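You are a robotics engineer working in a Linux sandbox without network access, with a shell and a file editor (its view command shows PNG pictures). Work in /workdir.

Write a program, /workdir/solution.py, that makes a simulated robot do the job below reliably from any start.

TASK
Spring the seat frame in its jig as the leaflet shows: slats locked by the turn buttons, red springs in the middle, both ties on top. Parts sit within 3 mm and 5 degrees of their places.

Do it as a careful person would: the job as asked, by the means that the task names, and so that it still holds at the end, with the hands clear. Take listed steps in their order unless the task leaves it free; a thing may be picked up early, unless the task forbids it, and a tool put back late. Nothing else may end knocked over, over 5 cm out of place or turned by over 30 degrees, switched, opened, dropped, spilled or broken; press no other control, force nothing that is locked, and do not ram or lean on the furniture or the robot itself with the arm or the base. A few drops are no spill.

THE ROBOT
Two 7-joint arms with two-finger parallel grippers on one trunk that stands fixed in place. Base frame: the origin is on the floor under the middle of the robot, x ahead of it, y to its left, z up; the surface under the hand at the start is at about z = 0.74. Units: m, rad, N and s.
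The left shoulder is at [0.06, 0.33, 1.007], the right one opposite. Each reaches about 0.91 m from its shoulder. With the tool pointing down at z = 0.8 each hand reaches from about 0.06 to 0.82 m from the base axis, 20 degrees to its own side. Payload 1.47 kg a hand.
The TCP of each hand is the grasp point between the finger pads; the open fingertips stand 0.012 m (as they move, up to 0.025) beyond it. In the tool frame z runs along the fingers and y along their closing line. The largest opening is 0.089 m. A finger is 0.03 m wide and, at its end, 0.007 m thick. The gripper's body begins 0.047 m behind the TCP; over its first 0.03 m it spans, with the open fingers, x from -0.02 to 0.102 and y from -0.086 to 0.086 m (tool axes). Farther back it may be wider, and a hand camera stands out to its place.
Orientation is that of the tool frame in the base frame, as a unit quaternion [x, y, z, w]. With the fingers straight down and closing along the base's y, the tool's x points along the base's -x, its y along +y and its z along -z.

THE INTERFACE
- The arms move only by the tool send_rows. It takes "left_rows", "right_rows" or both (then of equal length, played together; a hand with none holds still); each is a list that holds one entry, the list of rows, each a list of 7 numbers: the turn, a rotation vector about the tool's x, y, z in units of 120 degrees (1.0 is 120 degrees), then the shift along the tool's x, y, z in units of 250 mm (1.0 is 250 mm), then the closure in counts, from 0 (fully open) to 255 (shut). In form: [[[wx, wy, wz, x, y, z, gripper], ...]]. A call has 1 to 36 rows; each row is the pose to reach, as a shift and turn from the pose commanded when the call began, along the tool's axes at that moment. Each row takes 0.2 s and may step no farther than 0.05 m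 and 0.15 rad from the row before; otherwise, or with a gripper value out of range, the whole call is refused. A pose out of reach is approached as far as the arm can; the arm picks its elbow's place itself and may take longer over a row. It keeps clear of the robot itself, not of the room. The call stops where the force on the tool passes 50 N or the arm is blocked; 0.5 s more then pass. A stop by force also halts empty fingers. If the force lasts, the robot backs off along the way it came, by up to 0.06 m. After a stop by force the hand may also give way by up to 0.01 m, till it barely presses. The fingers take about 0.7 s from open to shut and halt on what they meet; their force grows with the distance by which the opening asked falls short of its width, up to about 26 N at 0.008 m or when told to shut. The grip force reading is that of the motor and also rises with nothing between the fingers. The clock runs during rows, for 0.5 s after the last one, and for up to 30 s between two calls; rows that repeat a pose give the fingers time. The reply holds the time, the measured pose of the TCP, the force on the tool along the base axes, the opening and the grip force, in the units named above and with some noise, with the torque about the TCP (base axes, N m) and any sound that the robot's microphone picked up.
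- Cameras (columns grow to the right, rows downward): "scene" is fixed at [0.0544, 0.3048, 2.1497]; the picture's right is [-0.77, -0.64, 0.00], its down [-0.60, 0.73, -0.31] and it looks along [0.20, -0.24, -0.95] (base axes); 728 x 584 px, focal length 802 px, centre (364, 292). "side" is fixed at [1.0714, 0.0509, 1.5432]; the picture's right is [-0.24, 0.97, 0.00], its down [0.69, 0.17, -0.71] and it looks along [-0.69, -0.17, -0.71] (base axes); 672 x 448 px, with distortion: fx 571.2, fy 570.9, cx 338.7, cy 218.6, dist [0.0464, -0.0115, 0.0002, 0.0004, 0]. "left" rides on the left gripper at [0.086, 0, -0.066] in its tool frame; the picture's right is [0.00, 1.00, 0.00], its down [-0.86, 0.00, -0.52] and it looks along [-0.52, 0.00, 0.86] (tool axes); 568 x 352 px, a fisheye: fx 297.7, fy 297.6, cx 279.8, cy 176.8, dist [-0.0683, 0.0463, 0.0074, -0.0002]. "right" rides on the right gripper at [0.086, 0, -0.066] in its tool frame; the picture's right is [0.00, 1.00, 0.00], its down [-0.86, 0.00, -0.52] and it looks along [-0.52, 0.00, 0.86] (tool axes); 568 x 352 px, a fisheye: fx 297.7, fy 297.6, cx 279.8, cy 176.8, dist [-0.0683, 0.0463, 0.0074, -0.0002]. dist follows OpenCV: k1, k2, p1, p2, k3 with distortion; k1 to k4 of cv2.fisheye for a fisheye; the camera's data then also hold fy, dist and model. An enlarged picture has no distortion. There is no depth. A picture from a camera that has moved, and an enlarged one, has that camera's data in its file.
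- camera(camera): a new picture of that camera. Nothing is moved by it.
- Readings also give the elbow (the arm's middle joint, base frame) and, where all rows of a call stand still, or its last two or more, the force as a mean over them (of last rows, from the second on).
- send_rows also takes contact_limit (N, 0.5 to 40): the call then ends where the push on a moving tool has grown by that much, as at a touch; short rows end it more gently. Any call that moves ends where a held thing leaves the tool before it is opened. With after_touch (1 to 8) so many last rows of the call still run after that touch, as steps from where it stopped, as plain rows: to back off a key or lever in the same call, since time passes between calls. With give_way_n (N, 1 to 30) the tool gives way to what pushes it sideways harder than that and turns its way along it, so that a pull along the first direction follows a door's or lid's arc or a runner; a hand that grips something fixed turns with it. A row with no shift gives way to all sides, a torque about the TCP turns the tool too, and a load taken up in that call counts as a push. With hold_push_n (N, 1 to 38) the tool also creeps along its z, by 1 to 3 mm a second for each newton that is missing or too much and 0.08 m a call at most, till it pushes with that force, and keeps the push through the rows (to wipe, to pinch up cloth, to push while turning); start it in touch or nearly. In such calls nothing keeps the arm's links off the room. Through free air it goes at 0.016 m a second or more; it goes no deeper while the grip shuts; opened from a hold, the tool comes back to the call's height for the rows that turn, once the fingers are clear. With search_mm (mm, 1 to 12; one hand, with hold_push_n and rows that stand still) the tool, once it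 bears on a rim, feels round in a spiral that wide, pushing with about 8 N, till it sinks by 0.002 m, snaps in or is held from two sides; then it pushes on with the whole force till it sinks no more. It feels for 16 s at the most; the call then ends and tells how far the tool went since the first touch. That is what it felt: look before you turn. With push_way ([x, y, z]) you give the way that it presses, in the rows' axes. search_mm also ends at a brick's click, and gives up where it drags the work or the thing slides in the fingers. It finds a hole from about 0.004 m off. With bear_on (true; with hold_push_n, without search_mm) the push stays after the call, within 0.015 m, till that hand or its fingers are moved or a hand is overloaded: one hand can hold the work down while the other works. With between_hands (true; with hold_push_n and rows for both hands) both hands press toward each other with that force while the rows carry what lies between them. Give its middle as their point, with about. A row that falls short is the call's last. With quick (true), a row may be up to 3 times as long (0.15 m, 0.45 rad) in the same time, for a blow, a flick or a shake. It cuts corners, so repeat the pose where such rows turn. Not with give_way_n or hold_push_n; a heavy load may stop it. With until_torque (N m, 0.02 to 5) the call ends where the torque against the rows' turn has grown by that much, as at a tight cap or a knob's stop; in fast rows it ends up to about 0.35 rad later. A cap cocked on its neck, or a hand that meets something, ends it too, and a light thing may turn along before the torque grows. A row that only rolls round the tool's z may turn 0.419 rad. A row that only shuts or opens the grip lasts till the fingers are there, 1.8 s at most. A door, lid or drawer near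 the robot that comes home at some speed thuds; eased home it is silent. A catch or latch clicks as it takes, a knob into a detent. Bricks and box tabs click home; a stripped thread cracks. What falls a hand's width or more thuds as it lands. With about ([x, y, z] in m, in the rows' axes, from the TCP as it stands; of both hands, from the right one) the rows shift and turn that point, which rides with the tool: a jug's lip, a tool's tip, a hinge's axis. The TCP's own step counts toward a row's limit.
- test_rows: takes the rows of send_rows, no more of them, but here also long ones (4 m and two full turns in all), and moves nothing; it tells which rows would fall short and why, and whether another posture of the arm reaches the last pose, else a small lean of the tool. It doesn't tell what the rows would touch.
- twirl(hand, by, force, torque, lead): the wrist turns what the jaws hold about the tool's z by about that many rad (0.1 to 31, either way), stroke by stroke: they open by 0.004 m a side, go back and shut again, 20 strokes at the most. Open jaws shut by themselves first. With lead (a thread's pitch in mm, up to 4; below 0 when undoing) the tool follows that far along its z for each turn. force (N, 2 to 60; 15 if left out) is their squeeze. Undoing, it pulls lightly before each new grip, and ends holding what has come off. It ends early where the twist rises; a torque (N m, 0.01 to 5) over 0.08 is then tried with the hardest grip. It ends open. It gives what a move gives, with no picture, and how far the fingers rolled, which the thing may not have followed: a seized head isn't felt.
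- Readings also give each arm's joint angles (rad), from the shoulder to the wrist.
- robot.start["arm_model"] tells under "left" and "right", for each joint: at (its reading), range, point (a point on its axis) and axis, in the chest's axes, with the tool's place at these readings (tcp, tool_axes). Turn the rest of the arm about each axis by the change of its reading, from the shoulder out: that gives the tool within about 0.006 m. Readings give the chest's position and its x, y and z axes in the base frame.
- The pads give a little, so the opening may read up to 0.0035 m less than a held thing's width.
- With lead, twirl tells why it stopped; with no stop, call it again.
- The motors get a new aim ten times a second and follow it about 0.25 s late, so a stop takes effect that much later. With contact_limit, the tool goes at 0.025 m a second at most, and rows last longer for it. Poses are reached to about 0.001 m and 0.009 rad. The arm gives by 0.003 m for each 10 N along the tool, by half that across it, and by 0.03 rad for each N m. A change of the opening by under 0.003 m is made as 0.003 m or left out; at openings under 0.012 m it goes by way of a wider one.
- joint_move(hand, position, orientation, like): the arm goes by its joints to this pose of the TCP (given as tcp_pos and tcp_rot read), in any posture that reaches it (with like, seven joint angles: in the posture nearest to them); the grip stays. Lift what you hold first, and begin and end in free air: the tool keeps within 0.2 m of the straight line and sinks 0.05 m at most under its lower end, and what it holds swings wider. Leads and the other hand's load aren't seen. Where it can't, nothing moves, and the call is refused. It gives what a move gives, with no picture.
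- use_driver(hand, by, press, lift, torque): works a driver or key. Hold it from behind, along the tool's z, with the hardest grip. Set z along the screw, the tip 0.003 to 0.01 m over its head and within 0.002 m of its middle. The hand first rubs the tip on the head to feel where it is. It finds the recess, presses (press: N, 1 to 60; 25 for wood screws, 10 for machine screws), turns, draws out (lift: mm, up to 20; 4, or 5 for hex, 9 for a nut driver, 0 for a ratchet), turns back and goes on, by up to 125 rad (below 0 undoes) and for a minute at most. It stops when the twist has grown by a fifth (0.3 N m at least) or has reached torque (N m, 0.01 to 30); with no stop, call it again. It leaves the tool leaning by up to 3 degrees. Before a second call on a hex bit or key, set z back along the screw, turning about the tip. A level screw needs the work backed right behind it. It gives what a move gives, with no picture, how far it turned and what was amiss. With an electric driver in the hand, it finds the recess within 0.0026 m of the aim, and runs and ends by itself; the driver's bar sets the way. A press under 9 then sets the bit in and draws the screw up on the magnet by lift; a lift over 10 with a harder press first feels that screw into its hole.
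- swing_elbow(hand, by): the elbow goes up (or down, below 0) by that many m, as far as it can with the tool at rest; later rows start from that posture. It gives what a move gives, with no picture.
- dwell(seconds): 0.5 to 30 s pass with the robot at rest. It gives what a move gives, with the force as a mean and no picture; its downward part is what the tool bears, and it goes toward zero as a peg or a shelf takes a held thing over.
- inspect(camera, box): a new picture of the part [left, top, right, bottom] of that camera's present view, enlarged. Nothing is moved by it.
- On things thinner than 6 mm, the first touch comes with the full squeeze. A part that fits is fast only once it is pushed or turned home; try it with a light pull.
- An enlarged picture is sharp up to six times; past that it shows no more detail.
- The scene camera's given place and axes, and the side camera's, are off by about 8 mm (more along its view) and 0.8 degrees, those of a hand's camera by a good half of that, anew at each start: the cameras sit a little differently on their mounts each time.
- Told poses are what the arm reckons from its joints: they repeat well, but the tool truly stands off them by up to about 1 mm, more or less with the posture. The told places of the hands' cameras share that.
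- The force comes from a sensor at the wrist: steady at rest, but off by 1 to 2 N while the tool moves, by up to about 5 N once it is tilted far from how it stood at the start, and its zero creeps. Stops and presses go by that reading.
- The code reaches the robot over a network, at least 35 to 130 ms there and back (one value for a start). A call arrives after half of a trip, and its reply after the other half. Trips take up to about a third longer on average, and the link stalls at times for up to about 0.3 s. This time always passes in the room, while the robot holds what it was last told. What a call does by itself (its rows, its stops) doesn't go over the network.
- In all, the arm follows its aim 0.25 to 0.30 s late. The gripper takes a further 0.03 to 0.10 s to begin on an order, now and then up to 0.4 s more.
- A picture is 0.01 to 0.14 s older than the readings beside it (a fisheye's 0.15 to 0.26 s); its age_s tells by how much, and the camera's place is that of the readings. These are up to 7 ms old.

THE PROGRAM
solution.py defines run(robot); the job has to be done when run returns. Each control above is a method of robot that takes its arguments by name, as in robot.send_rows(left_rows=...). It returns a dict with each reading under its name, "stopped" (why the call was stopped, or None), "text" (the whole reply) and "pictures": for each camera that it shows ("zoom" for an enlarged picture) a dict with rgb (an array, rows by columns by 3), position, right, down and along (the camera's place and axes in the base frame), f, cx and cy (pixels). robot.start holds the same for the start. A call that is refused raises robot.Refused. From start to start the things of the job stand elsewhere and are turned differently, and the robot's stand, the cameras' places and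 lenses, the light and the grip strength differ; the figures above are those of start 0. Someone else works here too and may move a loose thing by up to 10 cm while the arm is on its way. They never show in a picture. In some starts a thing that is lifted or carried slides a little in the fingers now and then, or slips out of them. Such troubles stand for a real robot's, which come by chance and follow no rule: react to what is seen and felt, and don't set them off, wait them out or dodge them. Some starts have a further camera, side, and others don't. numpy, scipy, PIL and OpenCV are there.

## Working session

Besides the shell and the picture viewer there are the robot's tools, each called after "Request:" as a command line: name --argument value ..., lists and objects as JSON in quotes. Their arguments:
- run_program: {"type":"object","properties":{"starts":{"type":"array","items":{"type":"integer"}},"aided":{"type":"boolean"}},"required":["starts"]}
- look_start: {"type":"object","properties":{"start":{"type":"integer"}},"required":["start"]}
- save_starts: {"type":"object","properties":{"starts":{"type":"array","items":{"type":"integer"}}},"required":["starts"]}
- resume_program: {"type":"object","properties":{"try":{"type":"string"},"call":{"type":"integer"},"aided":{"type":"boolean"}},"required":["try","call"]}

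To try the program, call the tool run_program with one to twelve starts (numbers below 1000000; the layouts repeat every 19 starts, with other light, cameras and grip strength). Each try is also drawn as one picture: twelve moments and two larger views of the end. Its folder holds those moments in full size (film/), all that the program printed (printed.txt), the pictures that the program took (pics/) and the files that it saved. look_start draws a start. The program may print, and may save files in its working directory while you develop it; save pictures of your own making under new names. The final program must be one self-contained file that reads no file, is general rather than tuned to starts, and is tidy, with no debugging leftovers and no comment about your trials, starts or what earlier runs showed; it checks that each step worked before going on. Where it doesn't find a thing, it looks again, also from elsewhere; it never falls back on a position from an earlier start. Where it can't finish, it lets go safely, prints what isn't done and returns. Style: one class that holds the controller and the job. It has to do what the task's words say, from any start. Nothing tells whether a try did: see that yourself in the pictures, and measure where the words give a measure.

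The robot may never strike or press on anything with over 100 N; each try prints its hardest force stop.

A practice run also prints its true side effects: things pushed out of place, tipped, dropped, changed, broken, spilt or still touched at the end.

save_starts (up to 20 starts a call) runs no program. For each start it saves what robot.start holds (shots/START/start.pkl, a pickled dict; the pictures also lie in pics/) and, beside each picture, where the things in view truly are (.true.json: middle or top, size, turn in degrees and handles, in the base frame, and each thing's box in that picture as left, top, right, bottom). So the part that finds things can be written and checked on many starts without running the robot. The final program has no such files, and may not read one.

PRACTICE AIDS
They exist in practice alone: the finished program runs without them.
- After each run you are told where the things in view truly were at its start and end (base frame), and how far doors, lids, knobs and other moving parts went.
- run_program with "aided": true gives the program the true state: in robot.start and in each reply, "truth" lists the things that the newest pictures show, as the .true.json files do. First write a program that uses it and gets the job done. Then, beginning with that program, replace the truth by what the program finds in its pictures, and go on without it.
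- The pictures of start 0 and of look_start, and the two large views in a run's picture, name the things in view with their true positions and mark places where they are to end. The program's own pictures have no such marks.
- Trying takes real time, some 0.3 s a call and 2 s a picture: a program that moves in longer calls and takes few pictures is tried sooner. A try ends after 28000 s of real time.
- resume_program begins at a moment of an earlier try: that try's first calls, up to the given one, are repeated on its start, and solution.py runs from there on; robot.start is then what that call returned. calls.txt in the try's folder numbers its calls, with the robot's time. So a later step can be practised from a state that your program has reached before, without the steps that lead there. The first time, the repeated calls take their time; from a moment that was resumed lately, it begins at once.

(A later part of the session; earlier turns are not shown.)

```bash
    marks = np.interp(np.linspace(0, clock[-1], int(clock[-1]) + 2)[1:], clock, np.arange(len(clock)))
    legs = np.minimum(marks.astype(int), len(gaps) - 1)
    return [poses[k] @ nudge(gaps[k] * (mark - k)) for k, mark in zip(legs, marks)]
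E
cat > dev/p4_job.py <<'E'

# ---------------------------------------------------------------- the controller and the job

class Setback(Exception):
    """A step went wrong in a way that a fresh look and another attempt may mend."""


class SeatSpringer:
    """Drives the robot through the leaflet's steps. Its poses are in jig axes.

    Each camera has its own idea of where the jig stands, which takes up that camera's or
    that arm's errors. One hand at a time works over the board; the other waits beside it.
    """

    def __init__(self, robot):
        self.robot = robot
        self.reading = robot.start
        self.jig = dict.fromkeys(("scene", *SIDE), flat(z=TABLE_HEIGHT - TABLE))
        self.mount = {}
        self.closure = dict.fromkeys(SIDE, 0)
        self.parked = set()
        self.frame_found = False
        self.parts = []
        self.rests = []
        self.buttons = [0.0] * len(BUTTONS)
        self.load = None
        self.surveyed_for = None

    # ------------------------------------------------------------ readings and reach

    def tcp(self, hand):
        turn = Rotation.from_quat(self.reading[f"{hand}_tcp_rot"]).as_rotvec()
        return np.linalg.inv(self.jig[hand]) @ pose(self.reading[f"{hand}_tcp_pos"], turn)

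    def opening(self, hand):
        return self.reading[f"{hand}_grip_width"]

    def arm(self, hand, tcp):
        """The line from the shoulder to the wrist with the tool at this pose."""
        return carry(tcp, WRIST) - carry(np.linalg.inv(self.jig[hand]), SHOULDER * (1, SIDE[hand], 1))

    def overreach(self, hand, tcp):
        return max(0.0, np.linalg.norm(self.arm(hand, tcp)) - REACH)

    def azimuth(self, hand, tcp):
        x, y, _ = self.arm(hand, tcp)
        return np.arctan2(y, x)

    def wrist_angle(self, hand, tcp):
        """Where the last joint would stand with the tool at this pose."""
        now = self.tcp(hand)
        change = tool_yaw(tcp) - tool_yaw(now) - self.azimuth(hand, tcp) + self.azimuth(hand, now)
        return wrap(self.reading[f"{hand}_joint angles"][6] + SIDE[hand] * change)

    def swing(self, hand, tcp):
        """The turn about the vertical to this pose, the way round that the wrist allows."""
        joint_turn = self.wrist_angle(hand, tcp) - self.reading[f"{hand}_joint angles"][6]
        return SIDE[hand] * joint_turn + wrap(self.azimuth(hand, tcp) - self.azimuth(hand, self.tcp(hand)))

    def leaned(self, hand, tcp):
        """The pose leaned outward about the fingertips as far as the arm's reach demands."""
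        angle, azimuth = min(self.overreach(hand, tcp) / 0.27, 8 * DEG), self.azimuth(hand, tcp)
        tips = pose(carry(tcp, (0, 0, 0.024)))
        return tips @ pose(turn=angle * np.array([np.sin(azimuth), -np.cos(azimuth), 0])) @ np.linalg.inv(tips) @ tcp

    def strain(self, hand, tcp):
        """A cost for poses beyond the arm's reach or near the end of the wrist's range."""
        wrist = abs(self.wrist_angle(hand, tcp))
        return 100 * self.overreach(hand, tcp) + 20 * max(0, wrist - WRIST_RANGE) + max(0, wrist - 140 * DEG) / 4

    def obstacles(self, margin, without=None):
        clouds = [carry(part.pose, part.kind.body) for part in self.parts if part is not without]
        return height_map(clouds + self.rests, margin)

    def easiest(self, hand, poses, opening, without=None):
        """Of these tool poses the one with the most room for the hand and the least strain."""
        poses, points = np.array(poses), hand_points(opening)
        cost = np.array([self.strain(hand, tcp) + 0.03 * abs(self.swing(hand, tcp)) for tcp in poses])
        for margin, weight in ((2 * MM, 2.0), (6 * MM, 0.5), (12 * MM, 0.2)):
            depth = intrusion(self.obstacles(margin, without), poses, points)
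            cost += weight * np.clip(depth / (10 * MM), 0, 2)
        return poses[cost.argmin()]

    # ------------------------------------------------------------ motion

    def follow(self, hand, poses, **limits):
        """Sends the hand through these poses, one a row. Tells whether a limit ended the move."""
        for first in range(0, len(poses), 24):
            batch = poses[first:first + 24]
            steps = [gap(self.tcp(hand), target) for target in batch]
            rows = [[*(step[3:] / (120 * DEG)).tolist(), *(step[:3] / 0.25).tolist(), self.closure[hand]]
                    for step in steps]
            self.reading = self.robot.send_rows(**{f"{hand}_rows": [rows]}, **limits)
            if self.load and self.load.hand == hand and not self.grips(hand, self.load.part.kind):
                name, self.load = self.load.part.kind.name, None
                raise Setback(f"a {name} slipped out of the fingers")
            if self.reading["stopped"]:
                if limits:
                    return True
                raise Setback(self.reading["stopped"])
            error = gap(self.tcp(hand), batch[-1])
            if np.linalg.norm(error[:3]) > 12 * MM or np.linalg.norm(error[3:]) > 4 * DEG:
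                raise Setback(f"the {hand} arm fell short")
        return False

    def move(self, hand, target, step=0.02):
        self.follow(hand, paced([self.tcp(hand), target], step, 0.08))

    def settle(self, hand, target):
        """Moves to the target and takes out what error the arm leaves."""
        for _ in range(4):
            self.move(hand, target, 0.01)
            error = gap(self.tcp(hand), target)
            if np.linalg.norm(error[:2]) + 0.1 * abs(error[5]) < 0.6 * MM:
                break

    def approach(self, hand, target, slow):
        """Moves straight toward the target, its last stretch slowly. Tells whether it touched."""
        start = self.tcp(hand)
        way = gap(start, target)
        brake = start @ nudge(way * max(0.0, 1 - slow / max(np.linalg.norm(way[:3]), 1e-6)))
        poses = paced([start, brake], 4 * MM, 0.03) + paced([brake, target], 1.5 * MM, 0.03)
        return self.follow(hand, poses, contact_limit=4)

    def set_jaws(self, hand, opening, wait=True):
        self.closure[hand] = int(np.clip(round(255 * (1 - opening / WIDEST)), 0, 255))
        if wait:
            self.reading = self.robot.send_rows(**{f"{hand}_rows": [[[0] * 6 + [self.closure[hand]]]]})

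    def grips(self, hand, kind):
        return abs(self.opening(hand) - kind.width) < 4.5 * MM

    def route(self, hand, goal, bow, timing):
        """Poses on an arc to the goal, turning early (timing 1), evenly (0) or late (-1)."""
        start, swing = self.tcp(hand), self.swing(hand, goal)
        way = goal[:3, 3] - start[:3, 3]
        share = np.linspace(0, 1, 41)[:, None]
        turned = np.clip(share * (1 + abs(timing)) + min(timing, 0), 0, 1)
        poses = (nudge(turned * (0, 0, 0, 0, 0, swing)) @ start
                 @ nudge(turned * np.r_[0, 0, 0, gap(start, flat(yaw=-swing) @ goal)[3:]]))
        poses[:, :3, 3] = start[:3, 3] + share * way + 4 * share * (1 - share) * bow * np.cross(UP, way)
        return poses

    def travel(self, hand, goal):
        """Goes up, clear of all known things to above the goal, and down to it.

        A load is carried no higher than it has to be and over the board, in case it falls.
        """
        start, load = self.tcp(hand), self.load if self.load and self.load.hand == hand else None
        points = hand_points(max(self.opening(hand), WIDEST * (1 - self.closure[hand] / 255)))
        if load:
            points = np.r_[points, carry(load.held, load.part.kind.body[::3])]
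        heights = self.obstacles(8 * MM if load else 20 * MM)
        if not load:
            heights = np.maximum(heights, 0.05)
        options = []
        for bow, timing in product((0, 0.12, -0.12, 0.25, -0.25, 0.4, -0.4), (0, 1, -1)) if load else [(0, 0)]:
            poses = self.route(hand, goal, bow, timing)
            need = poses[:, 2, 3] + intrusion(heights, poses, points) + 17 * MM
            need[[0, -1]] = np.maximum(need[[0, -1]], (start[2, 3], goal[2, 3]))
            run = np.r_[0, np.cumsum(np.linalg.norm(np.diff(poses[:, :2, 3], axis=0), axis=1))]
            slope = 1.0 if load else 0.3
            poses[:, 2, 3] = (need - slope * abs(run[:, None] - run)).max(1)
            exposure = poses[:, 2, 3] - min(start[2, 3], goal[2, 3]) + 2 * off_board(poses[:, :2, 3], 0.03) + 0.05
            reach = max(self.overreach(hand, tcp) for tcp in poses[::4])
            options.append((exposure.mean() * (run[-1] + 0.2) + reach + 0.001 * abs(timing), poses))
        poses = [self.leaned(hand, tcp) for tcp in min(options, key=lambda option: option[0])[1]]
        step, rate = (0.022, 0.09) if load else (0.04, 0.12)
        self.follow(hand, paced([start, poses[0]], 0.6 * step, rate) + paced(poses, step, rate)
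                    + paced([poses[-1], self.leaned(hand, goal)], 0.6 * step, rate))

    def park(self, hand):
        """Takes the hand out of the overhead camera's way and gives the arm its usual posture."""
        if hand in self.parked:
            return
        rest = tool(0.2, 0.62 * SIDE[hand], 1.08, np.pi)
        in_jig = np.linalg.inv(self.jig[hand]) @ rest
        if self.frame_found:
            self.travel(hand, in_jig)
        bearing = SIDE[hand] * (self.azimuth(hand, in_jig) + heading(self.jig[hand]))
        self.reading = self.robot.joint_move(
            hand=hand, position=rest[:3, 3].tolist(),
            orientation=Rotation.from_matrix(rest[:3, :3]).as_quat().tolist(),
            like=[-bearing, -0.5, 0.0, 2.2, 0.0, 1.45, -bearing])
        if self.reading["stopped"]:
            raise Setback(self.reading["stopped"])
        self.parked.add(hand)

    def engage(self, hand):
        """Makes this the working hand, with the other one out of its way."""
        for other in SIDE.keys() - {hand}:
            self.park(other)
        self.parked.discard(hand)

    # ------------------------------------------------------------ looking

    def look(self, hand):
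        picture = self.robot.inspect(camera=hand, box=HAND_BOX)["pictures"]["zoom"]
        view = make_view(picture, self.jig[hand], self.mount.get(hand, np.eye(4)))
        hide_hand(view, self.tcp(hand), self.opening(hand), 6 if hand in self.mount else 22)
        return view

    def look_from(self, hand, x, y, z, yaw, pitch):
        """A picture from this pose, or from as near to it as the arm reaches."""
        self.engage(hand)
        goal = tool(x, y, z, yaw, pitch)
        arm = self.arm(hand, goal) * (1, 1, 0)
        goal[:3, 3] -= arm / np.linalg.norm(arm) * 1.1 * self.overreach(hand, goal)
        self.set_jaws(hand, WIDEST, wait=False)
        self.travel(hand, goal)
        return self.look(hand)

    def overhead(self, centres):
        """Enlarged overhead pictures round these points of the jig."""
        whole = make_view(self.robot.start["pictures"]["scene"], self.jig["scene"])
        size, views = np.array(whole.hidden.shape[::-1]), []
        for centre in centres:
            pixel, depth = project(whole, np.array([*centre, 0.0]))
            half = 0.21 * whole.f / depth * size / size.min()
            if np.all((pixel > -half / 2) & (pixel < size + half / 2)):
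                middle = np.clip(pixel, half, size - half)
                box = np.r_[middle - half, middle + half].astype(int).tolist()
                views.append(make_view(self.robot.inspect(camera="scene", box=box)["pictures"]["zoom"],
                                       self.jig["scene"]))
        return views

    def fixture_model(self):
        slats = [y for y, place in zip(SLAT_Y, SLAT.places) if self.filled(SLAT, place)]
        return frame_model(self.buttons, slats)

    def local_frame(self, view):
        """The frame's pose in a hand's picture: what the arm's pose is off by just here."""
        found = fit([view], self.fixture_model(), np.eye(4), spread((1, 1, 0.6), (0.08, 0.08, 0.25)), 3 * MM)
        return found.pose if found.match > 0.4 and found.seen > 0.1 else np.eye(4)

    def find_frame(self):
        """Finds the seat frame from overhead, else with a hand's camera."""
        for hand in SIDE:
            self.park(hand)
        model = self.fixture_model()
        guesses = scattered(spots((0.25, -0.45), (0.85, 0.45), 0.01), [flat(yaw=a * DEG) for a in range(-90, 90, 4)])
        for camera in ("scene", *SIDE):
            if camera == "scene":
                view = make_view(self.robot.camera(camera=camera)["pictures"][camera], self.jig[camera])
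            else:
                view = self.look_from(camera, 0.45, 0.1 * SIDE[camera], 0.3, np.pi, 30 * DEG)
            found = search([view], model, guesses, spread(15, 1), 6 * MM, 3)[0]
            if merit(found) > 0.55:
                break
        else:
            raise Setback("the seat frame is not in sight")
        frame = self.jig[camera] @ found.pose
        self.jig = dict.fromkeys(self.jig, flat(*frame[:2, 3], TABLE_HEIGHT - TABLE, wrap(heading(frame), np.pi)))
        self.frame_found = True
        self.register_overhead()

    def register_overhead(self):
        guesses = scattered(spots((-0.04, -0.04), (0.04, 0.04), 4 * MM), [flat(yaw=a * DEG) for a in (-1, 0, 1)])
        views, model = self.overhead([(0, 0)]), self.fixture_model()
        found = search(views, model, guesses, spread(15, 0.8), 4 * MM, 3)[0]
        if found.match > 0.55:
            self.jig["scene"] = self.jig["scene"] @ fit(views, model, found.pose, spread(15, 0.8)).pose

    def calibrate(self, hand):
        """Finds the hand camera's true mount and the frame's place from all round the frame."""
        model, sightings, mount, frame = self.fixture_model(), [], np.eye(4), np.eye(4)
        for x, z, yaw, pitch in ((-0.04, 0.115, 180, 30), (0, 0.135, 190, 0), (0, 0.135, 100, 0), (0, 0.135, 15, 0)):
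            view = self.look_from(hand, x, 0, z, SIDE[hand] * yaw * DEG, pitch * DEG)
            view.pose = view.told @ mount
            guesses = frame @ shaken(spread((8, 8, 5) if sightings else (18, 18, 6), (0.4, 0.4, 0.8)), 6000)
            found = search([view], model, guesses, spread(8, 1), count=3)[0]
            if merit(found) > 0.6:
                sightings.append((view, fit([view], model, found.pose, spread(8, 1), 2 * MM)))
                mount, frame = solve_mount(sightings)
        if len(sightings) < 3:
            raise Setback(f"the {hand} camera can't make out the frame")
        self.mount[hand], self.jig[hand] = mount, self.jig[hand] @ frame

    def outlooks(self):
        """Sets of views of the work place: from overhead, then farther afield, then by hand."""
        yield self.overhead([(-0.03, y) for y in (-0.39, -0.13, 0.13, 0.39)])
        yield self.overhead([(-0.03, -0.7), (-0.03, 0.7), (0.28, -0.4), (0.28, 0.4)])
        for hand, y in product(SIDE, (0.42, 0.22, 0.02)):
            yield [self.look_from(hand, -0.1, y * SIDE[hand], 0.22, np.pi, 30 * DEG)]

    def survey(self, wanted):
        """Brings the list of parts up to date; looks on from elsewhere while wanted ones are missing."""
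        for hand in SIDE:
            self.park(hand)
        for count, views in enumerate(self.outlooks()):
            if count == 0:
                self.recheck(views)
            for part in self.parts:
                claim(views, part.kind.model, part.pose)
            for kind in KINDS if count == 0 else [wanted]:
                if views and self.missing(kind):
                    self.parts += [Record(kind=kind, pose=matrix, tries=0)
                                   for matrix in find_parts(views, kind, self.missing(kind))]
            if not self.missing(wanted):
                break
        if not self.rests:
            self.rests = [carry(flat(*part.pose[:2, 3], BOARD + 8 * MM, heading(part.pose)), RESTS)
                          for part in self.parts if part.kind is SLAT]

    def recheck(self, views):
        """Forgets the parts that are no longer where they were, and reads the buttons."""
        for part in sorted(self.parts, key=lambda part: part.kind is not TIE):
            if self.covered(part):
                continue
            found = fit(views, part.kind.model, part.pose, spread((3, 3, 0.5), (1, 1, 5)), 3 * MM)
            shift = np.linalg.norm(gap(part.pose, found.pose)[:3])
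            if found.seen > 0.5 and (found.match < FAIR_MATCH or shift > 2.5 * MM):
                self.parts = [other for other in self.parts if other is not part]
        if not any(is_seated(part) for part in self.parts if part.kind.round):
            for index in range(len(BUTTONS)):
                angle = button_angle(views, index)
                if angle is not None and abs(angle - self.buttons[index]) > 6 * DEG:
                    self.buttons[index] = angle

    def locate(self, view, part, guesses, sigma):
        found = search([view], part.kind.model, guesses, sigma, count=4)[0]
        if merit(found) < FAIR_MATCH:
            self.parts = [other for other in self.parts if other is not part]
            raise Setback(f"a {part.kind.name} is not where it was expected")
        return upright(part.kind, fit([view], part.kind.model, found.pose, sigma, 2 * MM).pose)

    # ------------------------------------------------------------ the state of the job

    def missing(self, kind):
        return len(kind.places) - sum(part.kind is kind for part in self.parts)

    def filled(self, kind, place):
        return any(part.kind is kind and sits_at(part, place) for part in self.parts)

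    def empty_places(self, kind):
        return [place for place in kind.places if not self.filled(kind, place)]

    def open_buttons(self):
        return [index for index, angle in enumerate(self.buttons) if angle < 86.5 * DEG]

    def covered(self, part):
        """Whether a seated part is held down by what came after it."""
        if part.kind is SLAT:
            return is_seated(part) and not self.open_buttons()
        return part.kind.round and is_seated(part) and any(
            self.filled(TIE, place) and abs(place[0, 3] - part.pose[0, 3]) < 0.01 for place in TIE.places)

    def undone(self):
        """The leaflet's steps that are not done yet, in order, each with what it lacks."""
        steps = [(kind.name, len(self.empty_places(kind))) for kind in KINDS]
        steps.insert(1, ("turn button", len(self.open_buttons())))
        return [(name, count) for name, count in steps if count]

    # ------------------------------------------------------------ handling parts

    def grasp_offset(self, kind):
        """The tool's pose in a part's axes when it holds the part."""
        return tool(0, 0, kind.grip_top - kind.bite + tip_length(kind.width), 0)

    def tool_poses(self, kind, matrix, offset):
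        """The tool poses that go with a part's pose, one for each turn that its symmetry allows."""
        return [matrix @ flat(yaw=a * DEG) @ offset for a in range(0, 360, 10 if kind.round else 180)]

    def reaches(self, hand, kind, matrix):
        hover = raised(flat(*matrix[:3, 3]) @ self.grasp_offset(kind), 0.02)
        return self.overreach(hand, hover) == 0

    def pick(self, hand, part):
        """Measures the part from just above it and grips it."""
        kind, opening = part.kind, part.kind.width + 2 * part.kind.gap
        self.engage(hand)
        self.set_jaws(hand, opening, wait=False)
        grasp = self.easiest(hand, self.tool_poses(kind, part.pose, self.grasp_offset(kind)), opening, part)
        self.travel(hand, backed(grasp, kind.bite + 0.04))
        guesses = part.pose @ shaken(spread((4, 4, 7), (6, 4, 15 if kind.round else 2)), 6000)
        part.pose = self.locate(self.look(hand), part, guesses, kind.sigma)
        grasps = self.tool_poses(kind, part.pose, self.grasp_offset(kind))
        grasp = min(grasps, key=lambda tcp: np.linalg.norm(gap(grasp, tcp)[3:]))
        above = backed(grasp, kind.bite + 0.025)
        self.move(hand, self.leaned(hand, above))
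        if self.approach(hand, grasp, kind.bite + 3 * MM):
            self.move(hand, backed(self.tcp(hand), tip_length(kind.width) - tip_length(opening) + 0.5 * MM))
        if gap(self.tcp(hand), grasp)[2] < kind.bite - 1.2 * MM:
            self.set_jaws(hand, 0)
            if self.grips(hand, kind):
                self.parts = [other for other in self.parts if other is not part]
                self.load = Record(hand=hand, part=part, held=np.linalg.inv(self.tcp(hand)) @ part.pose)
                return
        self.set_jaws(hand, opening)
        self.move(hand, self.leaned(hand, above))
        raise Setback(f"the fingers did not get hold of a {kind.name}")

    def measure_load(self, view):
        """Finds how the load lies in the fingers now, which it may have slid or swung in."""
        load, tcp = self.load, self.tcp(self.load.hand)
        pinch = pose((0, 0, 0.012))
        slides = pinch @ shaken(spread((4, 1, 6), (2, 9, 1)), 6000) @ np.linalg.inv(pinch)
        sigma = spread(3, (4, 4, 20) if load.part.kind.round else (2, 4, 1.5))
        load.held = np.linalg.inv(tcp) @ self.locate(view, load.part, tcp @ slides @ load.held, sigma)

    def lower_into(self, place):
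        """Lowers the load into a place under a force limit. Tells whether it went all the way."""
        load = self.load
        hand, kind = load.hand, load.part.kind
        for attempt in range(5):
            view = self.look(hand)
            self.measure_load(view)
            frame = self.local_frame(view)
            load.part.pose = np.linalg.inv(frame) @ self.tcp(hand) @ load.held
            if attempt:
                if sits_at(load.part, place):
                    return True
                self.move(hand, raised(self.tcp(hand), kind.entry + 4 * MM - (load.part.pose - place)[2, 3]))
            feel = flat(yaw=2.1 * attempt) @ flat(0.9 * MM * (attempt > 1)) @ flat(yaw=-2.1 * attempt)
            target = frame @ aligned(kind, place, load.part.pose) @ feel @ np.linalg.inv(load.held)
            self.settle(hand, raised(target, kind.entry + 2.5 * MM))
            self.approach(hand, raised(target, -2 * MM), 0.02)
            load.part.pose = np.linalg.inv(frame) @ self.tcp(hand) @ load.held
            if sits_at(load.part, place):
                return True
        return False

    def release(self):
        """Opens the fingers, draws them clear and measures where the part has come to rest."""
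        hand, part = self.load.hand, self.load.part
        part.pose = upright(part.kind, self.tcp(hand) @ self.load.held)
        self.load = None
        self.parts.append(part)
        self.set_jaws(hand, part.kind.width + 2 * part.kind.gap)
        self.move(hand, self.leaned(hand, backed(self.tcp(hand), part.kind.bite + 0.03)), 0.012)
        view = self.look(hand)
        guesses = part.pose @ shaken(spread(3, (3, 3, 10 if part.kind.round else 1)), 2000)
        part.pose = np.linalg.inv(self.local_frame(view)) @ self.locate(view, part, guesses, part.kind.sigma)

    def carry_to(self, matrix, height):
        """Carries the load to this height above a pose."""
        hand, kind = self.load.hand, self.load.part.kind
        targets = self.tool_poses(kind, matrix, np.linalg.inv(self.load.held))
        self.travel(hand, raised(self.easiest(hand, targets, kind.width + 2 * kind.gap), height))

    def install(self, place):
        kind = self.load.part.kind
        self.carry_to(place, kind.entry + 0.015)
        if not self.lower_into(place):
            raise Setback(f"a {kind.name} won't go into its place")
        self.release()
        if not self.filled(kind, place):
            raise Setback(f"a {kind.name} did not stay in its place")

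    def free_spot(self, kind, hands, near):
        """A clear place on the board, close to a pose, that all these hands reach."""
        turns = [flat(z=BOARD - kind.base, yaw=a) for a in ((0,) if kind.round else (0, np.pi / 2))]
        poses = scattered(spots(*BOARD_CORNERS, 0.01), turns).astype(float)
        cost = np.linalg.norm(poses[:, :2, 3] - near[:2, 3], axis=1) + 10 * off_board(poses[:, :2, 3], 0.045)
        for margin, weight in ((6 * MM, 5.0), (14 * MM, 0.3), (24 * MM, 0.1)):
            cost += weight * (intrusion(self.obstacles(margin), poses, kind.body[::7]) > 2 * MM)
        cost += 5 * np.all(abs(poses[:, :2, 3]) < FRAME_HALF, axis=1)
        for index in cost.argsort()[:np.sum(cost < 5)]:
            if all(self.reaches(hand, kind, raised(poses[index], 0.04)) for hand in hands):
                return poses[index]
        raise Setback(f"there is no room to put a {kind.name} down")

    def set_aside(self, spot):
        """Stands the load on a clear spot of the board."""
        hand, kind = self.load.hand, self.load.part.kind
        self.carry_to(spot, 0.025)
        self.measure_load(self.look(hand))
        target = aligned(kind, spot, self.tcp(hand) @ self.load.held) @ np.linalg.inv(self.load.held)
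        self.move(hand, raised(target, 0.018))
        self.approach(hand, raised(target, -3 * MM), 0.014)
        self.release()

    def choose(self, kind):
        """The part to handle next and its place: short ways, and one hand for each if that can be."""
        loose = [part for part in self.parts if part.kind is kind and not is_seated(part)]
        if not loose:
            raise Setback(f"a {kind.name} can't be found")

        def cost(part, place):
            direct = any(self.reaches(hand, kind, part.pose) and self.reaches(hand, kind, place) for hand in SIDE)
            return apart(part.pose, place) ** 2 + (0 if direct else 1)

        places = self.empty_places(kind)
        table = np.array([[cost(part, place) for place in places] for part in loose])
        pairs = [(loose[row], places[column]) for row, column in zip(*linear_sum_assignment(table))]
        return min(pairs, key=lambda pair: np.linalg.norm(pair[0].pose[:2, 3]))

    def fit_part(self, kind):
        """Brings one part of a kind to its place, or to where the other hand can take it over."""
        part, place = self.choose(kind)

        def distance(hand, *poses):
            return max(np.linalg.norm(self.arm(hand, tool(*matrix[:3, 3], 0))) for matrix in poses)

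        able = [hand for hand in SIDE if self.reaches(hand, kind, part.pose) and self.reaches(hand, kind, place)]
        if able:
            self.pick(min(able, key=lambda hand: distance(hand, part.pose, place)), part)
            self.install(place)
        else:
            self.pick(min(SIDE, key=lambda hand: distance(hand, part.pose)), part)
            self.set_aside(self.free_spot(kind, SIDE, part.pose))

    def turn_button(self, index):
        """Takes a button by its sides and turns it clockwise till it lies across the slats."""
        x, y = BUTTONS[index]
        height, opening = BUTTON_TOP - 7 * MM + tip_length(10 * MM), 24 * MM

        def holding(flip, angle, frame=np.eye(4)):
            return frame @ tool(x, y, height, flip - angle)

        def cost(choice):
            hand, flip = choice
            ends = [holding(flip, angle) for angle in (self.buttons[index], np.pi / 2)]
            wraps = abs(self.wrist_angle(hand, ends[0]) - self.wrist_angle(hand, ends[1])) > np.pi
            facing_leaflet = x > 0 and flip > 0
            return sum(self.strain(hand, tcp) for tcp in ends) + 100 * wraps + 0.5 * facing_leaflet + 0.2 * (
                hand in self.parked)

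        hand, flip = min(product(SIDE, (0, np.pi)), key=cost)
        self.engage(hand)
        self.set_jaws(hand, opening, wait=False)
        self.travel(hand, raised(holding(flip, self.buttons[index]), 0.04))
        frame = self.read_button(hand, index)
        start = holding(flip, self.buttons[index], frame)
        self.settle(hand, self.leaned(hand, raised(start, 0.012)))
        try:
            if self.approach(hand, self.leaned(hand, start), 0.012):
                raise Setback("the fingers met something beside a button")
            self.set_jaws(hand, 0)
            if abs(self.opening(hand) - 10 * MM) > 3 * MM:
                raise Setback("the fingers did not get hold of a button")
            angles = np.linspace(self.buttons[index], np.pi / 2, 24)[1:]
            self.follow(hand, [self.leaned(hand, holding(flip, angle, frame)) for angle in angles], until_torque=0.8)
        finally:
            self.set_jaws(hand, opening)
            self.move(hand, self.leaned(hand, raised(self.tcp(hand), 0.035)), 0.012)
        self.read_button(hand, index)
        if index in self.open_buttons():
            raise Setback("a button did not turn all the way")

    def read_button(self, hand, index):
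        """Measures a button's angle with the hand's camera, and gives the frame's pose in it."""
        view = self.look(hand)
        angle = button_angle([view], index)
        if angle is None:
            raise Setback("a button can't be made out")
        self.buttons[index] = angle
        return self.local_frame(view)

    # ------------------------------------------------------------ the job

    def advance(self):
        """Does the next thing that is due. Tells whether the job is done and seen to be done."""
        if self.load:
            hand = self.load.hand
            self.set_aside(self.free_spot(self.load.part.kind, [hand], self.tcp(hand)))
        elif not self.frame_found:
            self.find_frame()
        elif len(self.mount) < len(SIDE):
            self.calibrate(next(hand for hand in SIDE if hand not in self.mount))
        else:
            step = self.undone()[0][0] if self.undone() else "finished"
            kind = next((kind for kind in KINDS if kind.name == step), None)
            if self.surveyed_for != step:
                self.survey(kind or (TIE if step == "finished" else SLAT))
                self.surveyed_for = step
            elif kind:
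                self.fit_part(kind)
            elif step == "finished":
                return True
            else:
                self.turn_button(self.open_buttons()[0])
        return False

    def withdraw(self):
        """Sets down whatever is still held and takes both hands clear."""
        if self.load:
            hand, self.load = self.load.hand, None
            self.approach(hand, raised(self.tcp(hand), -0.15), 0.0)
            self.set_jaws(hand, self.opening(hand) + 0.014)
            self.move(hand, raised(self.tcp(hand), 0.04))
        for hand in SIDE:
            self.park(hand)

    def run(self):
        setbacks, least_left = 0, np.inf
        for _ in range(150):
            try:
                if self.advance():
                    break
            except (Setback, self.robot.Refused) as trouble:
                print(f"Setback: {trouble}")
                setbacks, self.surveyed_for = setbacks + 1, None
            left = sum(count for _, count in self.undone())
            if left < least_left:
                setbacks, least_left = 0, left
            if setbacks > 9:
                break
        try:
            self.withdraw()
        except (Setback, self.robot.Refused) as trouble:
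            print(f"The hands could not be taken clear: {trouble}")
        if self.undone():
            print("Not done: " + ", ".join(f"{count} x {name}" for name, count in self.undone()))
        else:
            print("The seat frame is sprung.")


def run(robot):
    SeatSpringer(robot).run()
E
sed -i 's/from itertools import permutations, product/from itertools import product/; s/from scipy.optimize import least_squares/from scipy.optimize import least_squares, linear_sum_assignment/' dev/p0_head.py
cat > dev/debug.py <<'E'


# ================= development harness =================
import pickle, time, traceback
class Spy:
    def __init__(s, robot):
        s._r=robot; s.start=robot.start; s.Refused=robot.Refused; s.pics=[]; s.job=None; s.n=0; s.truth=None; s.maxf=0
    def __getattr__(s, name):
        f=getattr(s._r,name)
        def g(**kw):
            r=f(**kw); s.n+=1
            if name in('inspect','camera'):
                p=dict(list(r['pictures'].values())[0]); c=kw['camera']; j=s.job
                s.truth=r.get('truth')
                p.update(cam=c,n=s.n,truth=s.truth,jig=j.jig[c].copy(),mount=j.mount.get(c),reading={k:v for k,v in j.reading.items() if k not in('pictures','arm_model','truth')},
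                    parts=[(q.kind.name,q.pose.copy()) for q in j.parts],buttons=list(j.buttons),load=j.load and (j.load.part.kind.name,j.load.held.copy()))
                p['rgb']=cv2.imencode('.jpg',np.ascontiguousarray(p['rgb']),[cv2.IMWRITE_JPEG_QUALITY,96])[1]
                s.pics.append(p)
            elif r.get('stopped') and 'as much as was asked' not in r['stopped']: LOG('STOP',r['stopped'][:150])
            return r
        return g
LINES=[]
def LOG(*a): LINES.append('[%d %ds] '%(SPY.n,SPY.job.reading['t'])+' '.join(str(x) for x in a))
def P(m): return '(%.1f %.1f %.1f y%.1f t%.1f)'%(*(m[:3,3]*1e3),heading(m)/DEG,lean(m)/DEG)
def V(x): return '['+' '.join('%.1f'%(v*1e3) for v in x)+']'
def after(name,fn,owner=SeatSpringer):
    f=getattr(owner,name)
    def g(s,*a,**k):
        r=f(s,*a,**k); fn(s,r,*a,**k); return r
    setattr(owner,name,g)
def before(name,fn):
    f=getattr(SeatSpringer,name)
    def g(s,*a,**k):
        fn(s,*a,**k); return f(s,*a,**k)
    setattr(SeatSpringer,name,g)
_search=search; LAST=[None]
def search(*a,**k):
    r=_search(*a,**k); LAST[0]=r; return r
def M(): return ' '.join('%.2f'%merit(f) for f in LAST[0][:2])+' seen %.2f'%LAST[0][0].seen
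after('find_frame',lambda s,r:LOG('frame',P(s.jig['scene']),M()))
after('calibrate',lambda s,r,h:LOG('cal',h,V(gap(np.eye(4),s.mount[h])),P(s.jig[h]),M()))
after('survey',lambda s,r,k:LOG('survey',k.name,'missing',[s.missing(k) for k in KINDS],'buttons',[round(b/DEG) for b in s.buttons],'; '.join(p.kind.name[:3]+P(p.pose) for p in s.parts if not is_seated(p))))
before('pick',lambda s,h,p:LOG('PICK',h,p.kind.name,P(p.pose)))
after('pick',lambda s,r,h,p:LOG('  gripped w',s.opening(h),'held',V(s.load.held[:3,3])))
after('locate',lambda s,r,v,p,g,sg:LOG('  locate',P(r),'moved',V(gap(g[0],r)),M()))
after('local_frame',lambda s,r,v:LOG('  frame',V(gap(np.eye(4),r))))
after('settle',lambda s,r,h,t:LOG('  settle',V(gap(s.tcp(h),t))))
after('approach',lambda s,r,h,t,sl:LOG('  approach',r,V(gap(s.tcp(h),t)),'F',s.reading[h+'_contact_force'],'j7',s.reading[h+'_joint angles'][6],'str %.3f'%np.linalg.norm(s.arm(h,s.tcp(h)))))
before('install',lambda s,p:LOG(' install',P(p)))
before('set_aside',lambda s,p:LOG(' aside',P(p)))
after('release',lambda s,r:LOG('  released',P(s.parts[-1].pose)))
before('turn_button',lambda s,i:LOG('BUTTON',i))
after('read_button',lambda s,r,h,i:LOG('  button',h,'%.1f'%(s.buttons[i]/DEG),M()))
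_print=print
def print(*a): LOG('##',*a,'|',M() if LAST[0] else ''); _print('[%d]'%SPY.n,*[str(x)[:110] for x in a])
_recheck=SeatSpringer.recheck
def recheck(s,views):
    o=[]
    for p in s.parts:
        if not s.covered(p):
            f=fit(views,p.kind.model,p.pose,spread((3,3,0.5),(1,1,5)),3*MM); o.append('%s%.2f/%.1f'%(p.kind.name[0],f.match,np.linalg.norm(gap(p.pose,f.pose)[:3])*1e3))
    LOG('recheck',*o); _recheck(s,views)
SeatSpringer.recheck=recheck
def run(robot):
    global SPY
    SPY=Spy(robot); SPY.job=job=SeatSpringer(SPY); t0=time.process_time()
    try: job.run()
    except Exception: LINES.append(traceback.format_exc()); _print(traceback.format_exc()[-600:])
    finally:
        LOG('cpu',round(time.process_time()-t0))
        open('log.txt','w').write('\n'.join(LINES)+'\n'); pickle.dump(SPY.pics,open('shots.pkl','wb'))
E
cat > build.sh <<'E'
#!/bin/sh
cd /workdir
cat dev/p0_head.py dev/p1_shapes.py dev/p2_fit.py dev/p3_hand.py dev/p4_job.py > solution.py
[ "$1" = final ] || cat dev/debug.py >> solution.py
python3 -c "import solution"
E
chmod +x build.sh; ./build.sh; python3 -m pyflakes solution.py 2>&1 | head -5; wc -l solution.py; df -h /workdir | tail -1; du -sh runs
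```

```text
python3.13: No module named pyflakes
1338 solution.py
/dev/vda        252G  2.1G   80G   3% /
534M	runs
```

Request:
run_program --starts '[2]' --aided true

```text
start 2: the program ran to its end; ended at 576 s after 322 calls; force stops 0; side effects: none; picture: runs/010_start2/film.png
truly, at the start (base frame, m): steel spring slat middle [0.345, 0.085, 0.766], turned 0.0 degrees; steel spring slat middle [0.345, -0.145, 0.766], turned 0.0 degrees; steel spring slat middle [0.51, -0.255, 0.766], turned -90.0 degrees; steel spring slat middle [0.51, -0.335, 0.766], turned -90.0 degrees; blue coil spring middle [0.405, 0.195, 0.789], turned -90.0 degrees; blue coil spring middle [0.447, 0.28, 0.789], turned -50.0 degrees; red coil spring middle [0.365, 0.28, 0.789], turned -10.0 degrees; red coil spring middle [0.478, 0.195, 0.789], turned 30.0 degrees; red coil spring middle [0.551, 0.195, 0.789], turned 70.0 degrees; red coil spring middle [0.611, 0.28, 0.789], turned 110.0 degrees; blue coil spring middle [0.529, 0.28, 0.789], turned 150.0 degrees; blue coil spring middle [0.624, 0.195, 0.789], turned -170.0 degrees; spring tie middle [0.5, 0.366, 0.763], turned 0.0 degrees; spring tie middle [0.525, -0.45, 0.763], turned -17.0 degrees; front right turn button middle [0.424, -0.092, 0.791], turned to 0.0 degrees (shut 0.0, open 90.0); front left turn button middle [0.424, 0.032, 0.791], turned to 0.0 degrees (shut 0.0, open 90.0)
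truly, at the end (base frame, m): steel spring slat middle [0.515, 0.064, 0.788], turned 90.0 degrees; steel spring slat middle [0.515, 0.002, 0.788], turned 90.0 degrees; steel spring slat middle [0.516, -0.06, 0.788], turned -90.0 degrees; steel spring slat middle [0.517, -0.122, 0.788], turned -90.0 degrees; blue coil spring middle [0.475, -0.123, 0.823], turned -147.0 degrees; blue coil spring middle [0.473, 0.063, 0.823], turned -54.0 degrees; red coil spring middle [0.473, 0.002, 0.823], turned -15.0 degrees; red coil spring middle [0.473, -0.061, 0.823], turned 28.0 degrees; red coil spring middle [0.557, -0.06, 0.823], turned 67.0 degrees; red coil spring middle [0.556, 0.001, 0.823], turned 57.0 degrees; blue coil spring middle [0.557, 0.064, 0.823], turned 150.0 degrees; blue coil spring middle [0.559, -0.122, 0.823], turned -146.0 degrees; spring tie middle [0.472, -0.03, 0.862], turned -90.0 degrees; spring tie middle [0.557, -0.029, 0.862], turned -89.0 degrees; yellow air stapler magazine slide middle [0.365, 0.868, 0.762], slid to 0.0 (shut 0.0, open 0.11)
truly, parts that move: front right turn button turns from 0 (shut) to 90 (open) degrees: 0 at the start, 0 to 89.9 on the way, 89.9 at the end; front left turn button turns from 0 (shut) to 90 (open) degrees: 0 at the start, 0 to 88.5 on the way, 88.5 at the end; yellow air stapler magazine slide slides from 0 (shut) to 110 (open) mm: 0 at the start, 0 to 0 on the way, 0 at the end; back left turn button turns from 0 (shut) to 90 (open) degrees: 0 at the start, 0 to 89.8 on the way, 89.8 at the end; back right turn button turns from 0 (shut) to 90 (open) degrees: 0 at the start, 0 to 89.6 on the way, 89.6 at the end
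[153] Setback: a red spring is not where it was expected
[322] The seat frame is sprung.
```

```bash
cd /workdir; ls runs/010_start2; cut -c1-175 runs/010_start2/log.txt | head -120
```

```text
calls.txt
film
film.png
log.txt
pics
printed.txt
shots.pkl
solution.py
[4 6s] frame (512.0 -44.7 798.2 y-0.4 t0.3) 1.00 1.00 seen 0.79
[12 23s] cal left [-2.8 -3.0 -5.6 0.9 -2.3 -6.1] (513.5 -30.3 782.0 y-0.0 t0.0) 0.96 0.96 seen 0.80
[23 47s] cal right [-1.3 -1.1 -0.3 8.2 8.5 3.0] (515.3 -29.3 782.0 y0.1 t0.0) 0.94 0.86 seen 0.69
[30 58s] recheck
[30 58s] survey slat missing [0, 0, 0, 0] buttons [0, 0, 0, 0] sla(-169.6 114.8 -24.1 y90.0 t1.3); sla(-170.0 -114.7 -21.3 y90.1 t0.3); sla(-4.8 -225.1 -22.2 y-0.1 t0.2); sla(
[30 58s] PICK left slat (-169.6 114.8 -24.1 y90.0 t1.3)
[32 81s]   locate (-169.4 115.8 -22.7 y90.0 t0.1) moved [1.0 -0.2 1.4 20.4 10.3 -0.5] 0.97 0.97 seen 0.97
[34 85s]   approach False [0.2 -0.0 -0.2 -0.9 6.7 0.0] F [-0.3, 0.2, 0.1] j7 -1.272 str 0.377
[35 86s]   gripped w 0.0276 held [0.5 -0.1 17.8]
[35 86s]  install (0.0 93.0 0.0 y0.0 t0.0)
[37 92s]   locate (-0.4 92.5 25.1 y179.8 t0.2) moved [0.8 0.6 0.0 -0.0 -3.4 0.6] 0.90 0.82 seen 0.62
[37 92s]   frame [-0.2 -0.2 -0.2 -0.4 0.2 -1.0]
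[41 96s]   settle [0.5 -0.3 0.6 -1.6 2.4 -2.3]
[42 99s]   approach True [-0.4 -0.1 1.7 0.4 -3.6 -2.3] F [-0.2, 0.0, -1.2] j7 -0.058 str 0.530
[45 102s]   frame [0.0 -0.7 0.4 -0.3 0.6 -0.5]
[45 102s]   locate (0.2 92.4 -0.3 y179.8 t0.1) moved [0.1 0.4 0.2 -0.2 -4.0 -0.2] 0.95 0.95 seen 0.95
[45 102s]   released (0.2 93.1 -0.7 y179.8 t0.0)
[45 102s] PICK left slat (-170.0 -114.7 -21.3 y90.1 t0.3)
[47 106s]   locate (-169.3 -114.4 -22.3 y90.0 t0.2) moved [0.2 -0.7 -1.0 -2.2 7.1 -0.2] 0.98 0.98 seen 0.99
[49 111s]   approach False [0.2 -0.3 0.3 3.2 0.2 -3.4] F [0.1, 0.2, 0.2] j7 -1.009 str 0.554
[50 112s]   gripped w 0.0281 held [0.2 -0.5 18.2]
[50 112s]  install (0.0 31.0 0.0 y0.0 t0.0)
[52 117s]   locate (-0.7 30.2 26.7 y179.8 t1.2) moved [1.1 0.7 0.6 5.8 -24.9 -3.9] 0.90 0.88 seen 0.57
[52 117s]   frame [-0.1 -0.2 0.1 0.1 0.2 -0.9]
[56 121s]   settle [0.6 0.1 0.0 -1.1 -0.7 -3.3]
[57 124s]   approach True [-0.6 0.4 2.1 6.8 11.3 6.7] F [0.0, -0.1, -1.8] j7 0.063 str 0.560
[60 127s]   frame [-0.1 0.1 0.0 0.3 0.5 -0.6]
[60 127s]   locate (0.4 31.1 -0.8 y-179.7 t0.1) moved [-0.2 -0.1 -1.0 -6.5 9.3 0.4] 0.93 0.93 seen 0.95
[60 127s]   released (0.5 31.0 -0.8 y-179.6 t0.1)
[60 127s] PICK right slat (-4.8 -225.1 -22.2 y-0.1 t0.2)
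[64 138s]   locate (-5.0 -224.6 -22.1 y0.1 t0.2) moved [-0.2 0.5 0.2 0.5 -0.5 2.4] 0.97 0.97 seen 0.98
[66 143s]   approach False [-0.4 -0.1 0.4 8.5 -4.1 -0.7] F [-0.1, -0.3, -0.2] j7 0.552 str 0.458
[67 145s]   gripped w 0.0276 held [-0.3 -0.2 18.5]
[67 145s]  install (0.0 -31.0 0.0 y0.0 t0.0)
[69 148s]   locate (1.0 -30.1 25.2 y0.1 t0.5) moved [-0.3 0.7 -0.5 -5.4 -6.6 0.7] 0.87 0.86 seen 0.55
[69 148s]   frame [0.0 0.3 0.4 -0.5 0.3 1.5]
[72 152s]   settle [0.3 0.1 0.7 -1.6 1.1 0.4]
[73 155s]   approach True [-0.2 -0.0 1.3 6.4 -4.9 -7.6] F [0.0, -0.2, -1.9] j7 0.932 str 0.534
[76 157s]   frame [0.2 0.3 0.6 -0.7 0.3 0.8]
[76 157s]   locate (0.8 -30.8 -0.3 y-0.3 t0.2) moved [0.4 0.1 -0.0 3.1 5.9 1.5] 0.95 0.95 seen 0.96
[76 157s]   released (0.6 -31.1 -0.9 y-0.3 t0.2)
[76 157s] PICK right slat (-5.6 -304.0 -19.6 y-0.2 t0.4)
[78 161s]   locate (-5.3 -304.7 -22.4 y0.0 t0.2) moved [0.3 -0.7 -2.8 -4.4 -7.3 5.0] 0.97 0.97 seen 0.99
[80 165s]   approach False [0.6 -0.4 0.9 0.8 2.5 -6.3] F [0.0, -0.2, -0.1] j7 0.319 str 0.452
[81 167s]   gripped w 0.0281 held [0.5 -0.6 18.8]
[81 167s]  install (0.0 -93.0 0.0 y0.0 t0.0)
[83 170s]   locate (-1.2 -92.2 25.7 y0.2 t1.4) moved [-0.1 0.4 1.3 2.4 28.6 2.6] 0.87 0.87 seen 0.52
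[83 170s]   frame [0.0 0.3 0.4 -0.2 -0.1 1.0]
[87 174s]   settle [0.9 0.1 -0.0 2.6 4.1 2.4]
[88 177s]   approach True [-0.2 -0.2 2.4 -3.4 2.1 4.3] F [-0.1, -0.1, -1.8] j7 0.803 str 0.498
[91 180s]   frame [-0.1 0.2 -0.0 -0.2 -0.0 1.1]
[91 180s]   locate (0.7 -92.6 -0.7 y-0.0 t0.3) moved [0.5 0.1 -1.5 -8.7 -1.9 -5.9] 0.94 0.94 seen 0.96
[91 180s]   released (0.6 -92.9 -0.7 y-0.1 t0.3)
[97 186s] recheck r0.78/0.1 r0.75/0.1 r0.75/0.0 r0.67/0.0 b0.80/0.0 b0.74/0.0 b0.74/0.0 b0.79/0.1 t0.99/0.0 t0.96/0.0 s0.99/0.1 s0.99/0.2 s0.99/0.3 s0.98/0.2
[97 186s] survey slat missing [0, 0, 0, 0] buttons [0, 0, 0, 0] red(35.7 224.8 7.7 y69.2 t0.3); red(97.1 310.1 3.5 y107.0 t0.3); red(-36.9 224.8 6.5 y29.2 t0.3); red(-149.6 30
[97 186s] BUTTON 0
[99 192s]   frame [0.1 0.6 0.3 0.2 0.0 0.1]
[99 192s]   button left -1.2 0.77 0.69 seen 1.00
[100 193s]   settle [-0.5 0.2 -0.6 2.3 -4.1 -0.1]
[101 196s]   approach False [0.4 -0.0 1.0 2.3 -4.1 1.9] F [-0.3, 0.1, 0.1] j7 0.014 str 0.473
[106 205s]   frame [0.1 0.8 0.3 0.0 0.2 -0.4]
[106 205s]   button left 88.8 0.85 0.12 seen 1.00
[106 205s] BUTTON 1
[108 209s]   frame [0.0 0.2 0.3 0.1 0.1 -1.2]
[108 209s]   button left 0.1 0.88 0.19 seen 1.00
[112 213s]   settle [0.4 -0.1 0.3 0.1 5.8 -1.4]
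[113 216s]   approach False [-0.1 -0.1 0.1 2.1 -2.2 -1.4] F [-0.2, 0.0, -0.2] j7 0.237 str 0.560
[118 225s]   frame [-0.0 0.2 -0.3 -0.2 0.1 -0.6]
[118 225s]   button left 90.5 0.85 0.08 seen 1.00
[118 225s] BUTTON 2
[123 239s]   frame [0.8 0.1 0.2 0.1 -0.0 -0.5]
[123 239s]   button right -0.1 0.92 0.88 seen 1.00
[127 243s]   settle [0.3 0.5 0.3 -0.1 -2.0 2.9]
[128 245s]   approach False [-0.5 -0.5 -0.8 -2.1 6.0 -7.1] F [0.0, 0.0, 0.1] j7 -2.274 str 0.659
[133 255s]   frame [0.8 0.9 -0.2 0.3 0.1 2.5]
[133 255s]   button right 88.9 0.77 0.19 seen 1.00
[133 255s] BUTTON 3
[135 259s]   frame [0.3 1.1 -0.4 0.2 0.2 2.6]
[135 259s]   button right -0.5 0.62 0.21 seen 1.00
[139 263s]   settle [0.8 0.7 -0.8 -6.1 -1.7 -4.0]
[140 266s]   approach False [-0.2 -0.2 0.1 3.8 2.3 6.0] F [0.0, -0.1, 0.0] j7 -2.457 str 0.601
[145 274s]   frame [1.2 0.5 0.4 -0.3 -0.0 4.2]
[145 274s]   button right 88.5 0.88 0.08 seen 1.00
[151 281s] recheck r0.79/0.1 r0.75/0.1 r0.76/0.1 r0.69/0.1 b0.81/0.1 b0.75/0.1 b0.73/0.1 b0.79/0.1 t0.99/0.0 t0.96/0.1
[151 281s] survey red spring missing [0, 0, 0, 0] buttons [89, 91, 89, 88] red(35.7 224.8 7.7 y69.2 t0.3); red(97.1 310.1 3.5 y107.0 t0.3); red(-36.9 224.8 6.5 y29.2 t0.3); re
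[151 281s] PICK left red spring (35.7 224.8 7.7 y69.2 t0.3)
[153 288s] ## Setback: a red spring is not where it was expected | 0.25 0.16 seen 1.00
[159 294s] recheck r0.76/0.1 r0.74/0.1 r0.69/0.1 b0.81/0.1 b0.73/0.1 b0.74/0.1 b0.81/0.1 t0.99/0.1 t0.96/0.0
[159 294s] survey red spring missing [0, 0, 0, 0] buttons [89, 91, 89, 88] red(97.1 310.1 3.5 y107.0 t0.3); red(-36.9 224.8 6.5 y29.2 t0.3); red(-149.6 309.8 5.9 y-1.7 t0.3); 
[159 294s] PICK left red spring (20.3 199.1 5.4 y72.0 t0.3)
[161 300s]   locate (19.6 199.6 6.7 y73.0 t0.2) moved [0.3 0.8 1.4 0.3 -3.7 17.7] 0.72 0.71 seen 1.00
[163 306s]   approach False [-0.3 -0.3 -0.6 -0.9 -0.5 1.5] F [-0.4, 0.2, 0.0] j7 0.759 str 0.507
[164 308s]   gripped w 0.0512 held [-0.4 -0.4 41.3]
[164 308s]  install (42.0 -31.0 40.5 y0.0 t0.0)
[166 312s]   locate (42.9 -30.8 66.2 y71.2 t0.3) moved [-0.1 -0.6 1.0 9.9 -2.2 17.4] 0.79 0.79 seen 0.90
[166 312s]   frame [0.8 1.9 -0.2 0.9 0.5 -2.9]
[170 316s]   settle [-0.2 -0.5 0.1 0.4 6.5 -2.0]
[171 319s]   approach True [-0.1 -0.1 3.0 2.5 -1.5 -2.0] F [-0.2, 0.3, 0.4] j7 1.023 str 0.639
[174 322s]   frame [0.4 1.0 0.2 0.8 0.4 4.4]
[174 322s]   locate (42.3 -30.0 40.5 y69.6 t0.0) moved [-0.8 0.4 -0.7 0.7 -0.7 -25.6] 0.76 0.76 seen 1.00
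[174 322s]   released (41.7 -31.2 40.3 y69.3 t0.1)
[174 322s] PICK left red spring (-36.9 224.8 6.5 y29.2 t0.3)
[176 325s]   locate (-37.2 224.8 7.3 y32.8 t0.2) moved [-0.3 0.2 0.9 2.9 -4.4 61.6] 0.77 0.77 seen 1.00
[178 331s]   approach False [0.0 0.5 0.2 0.6 6.3 -2.0] F [-0.5, 0.2, -0.4] j7 0.634 str 0.447
[179 333s]   gripped w 0.0516 held [0.3 0.4 41.9]
[179 333s]  install (-42.0 -31.0 40.5 y0.0 t0.0)
[181 337s]   locate (-41.4 -31.0 63.6 y30.5 t0.3) moved [0.3 0.1 0.2 6.3 4.6 4.6] 0.85 0.82 seen 0.91
[181 337s]   frame [-0.5 0.1 0.2 0.2 0.2 2.0]
[185 341s]   settle [-0.0 0.8 -0.6 -3.4 4.5 2.0]
[186 344s]   approach True [-0.4 0.2 2.4 2.6 6.5 2.0] F [-0.3, 0.4, 0.2] j7 1.143 str 0.580
[189 346s]   frame [0.1 1.3 -0.2 0.6 0.1 3.9]
[189 346s]   locate (-42.0 -30.4 40.1 y31.0 t0.1) moved [0.4 0.3 -1.0 -1.2 -8.6 6.6] 0.78 0.78 seen 1.00
[189 346s]   released (-42.3 -31.5 40.2 y30.8 t0.1)
[189 346s] PICK left red spring (97.1 310.1 3.5 y107.0 t0.3)
[191 350s]   locate (96.5 310.2 7.8 y112.2 t0.3) moved [0.3 0.6 4.3 -7.0 -6.8 91.3] 0.77 0.76 seen 1.00
[193 356s]   approach False [-0.4 -0.2 0.1 -1.8 -0.1 5.6] F [-0.6, 0.4, -0.1] j7 0.365 str 0.559
[194 358s]   gripped w 0.0516 held [-0.5 -0.1 42.1]
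[194 358s]  install (42.0 31.0 40.5 y0.0 t0.0)
[196 363s]   locate (40.9 29.7 65.3 y61.1 t0.3) moved [-1.1 0.4 -0.2 9.5 -5.1 20.2] 0.74 0.73 seen 0.92
[196 363s]   frame [0.2 0.7 -0.0 -0.3 -0.1 3.7]
```

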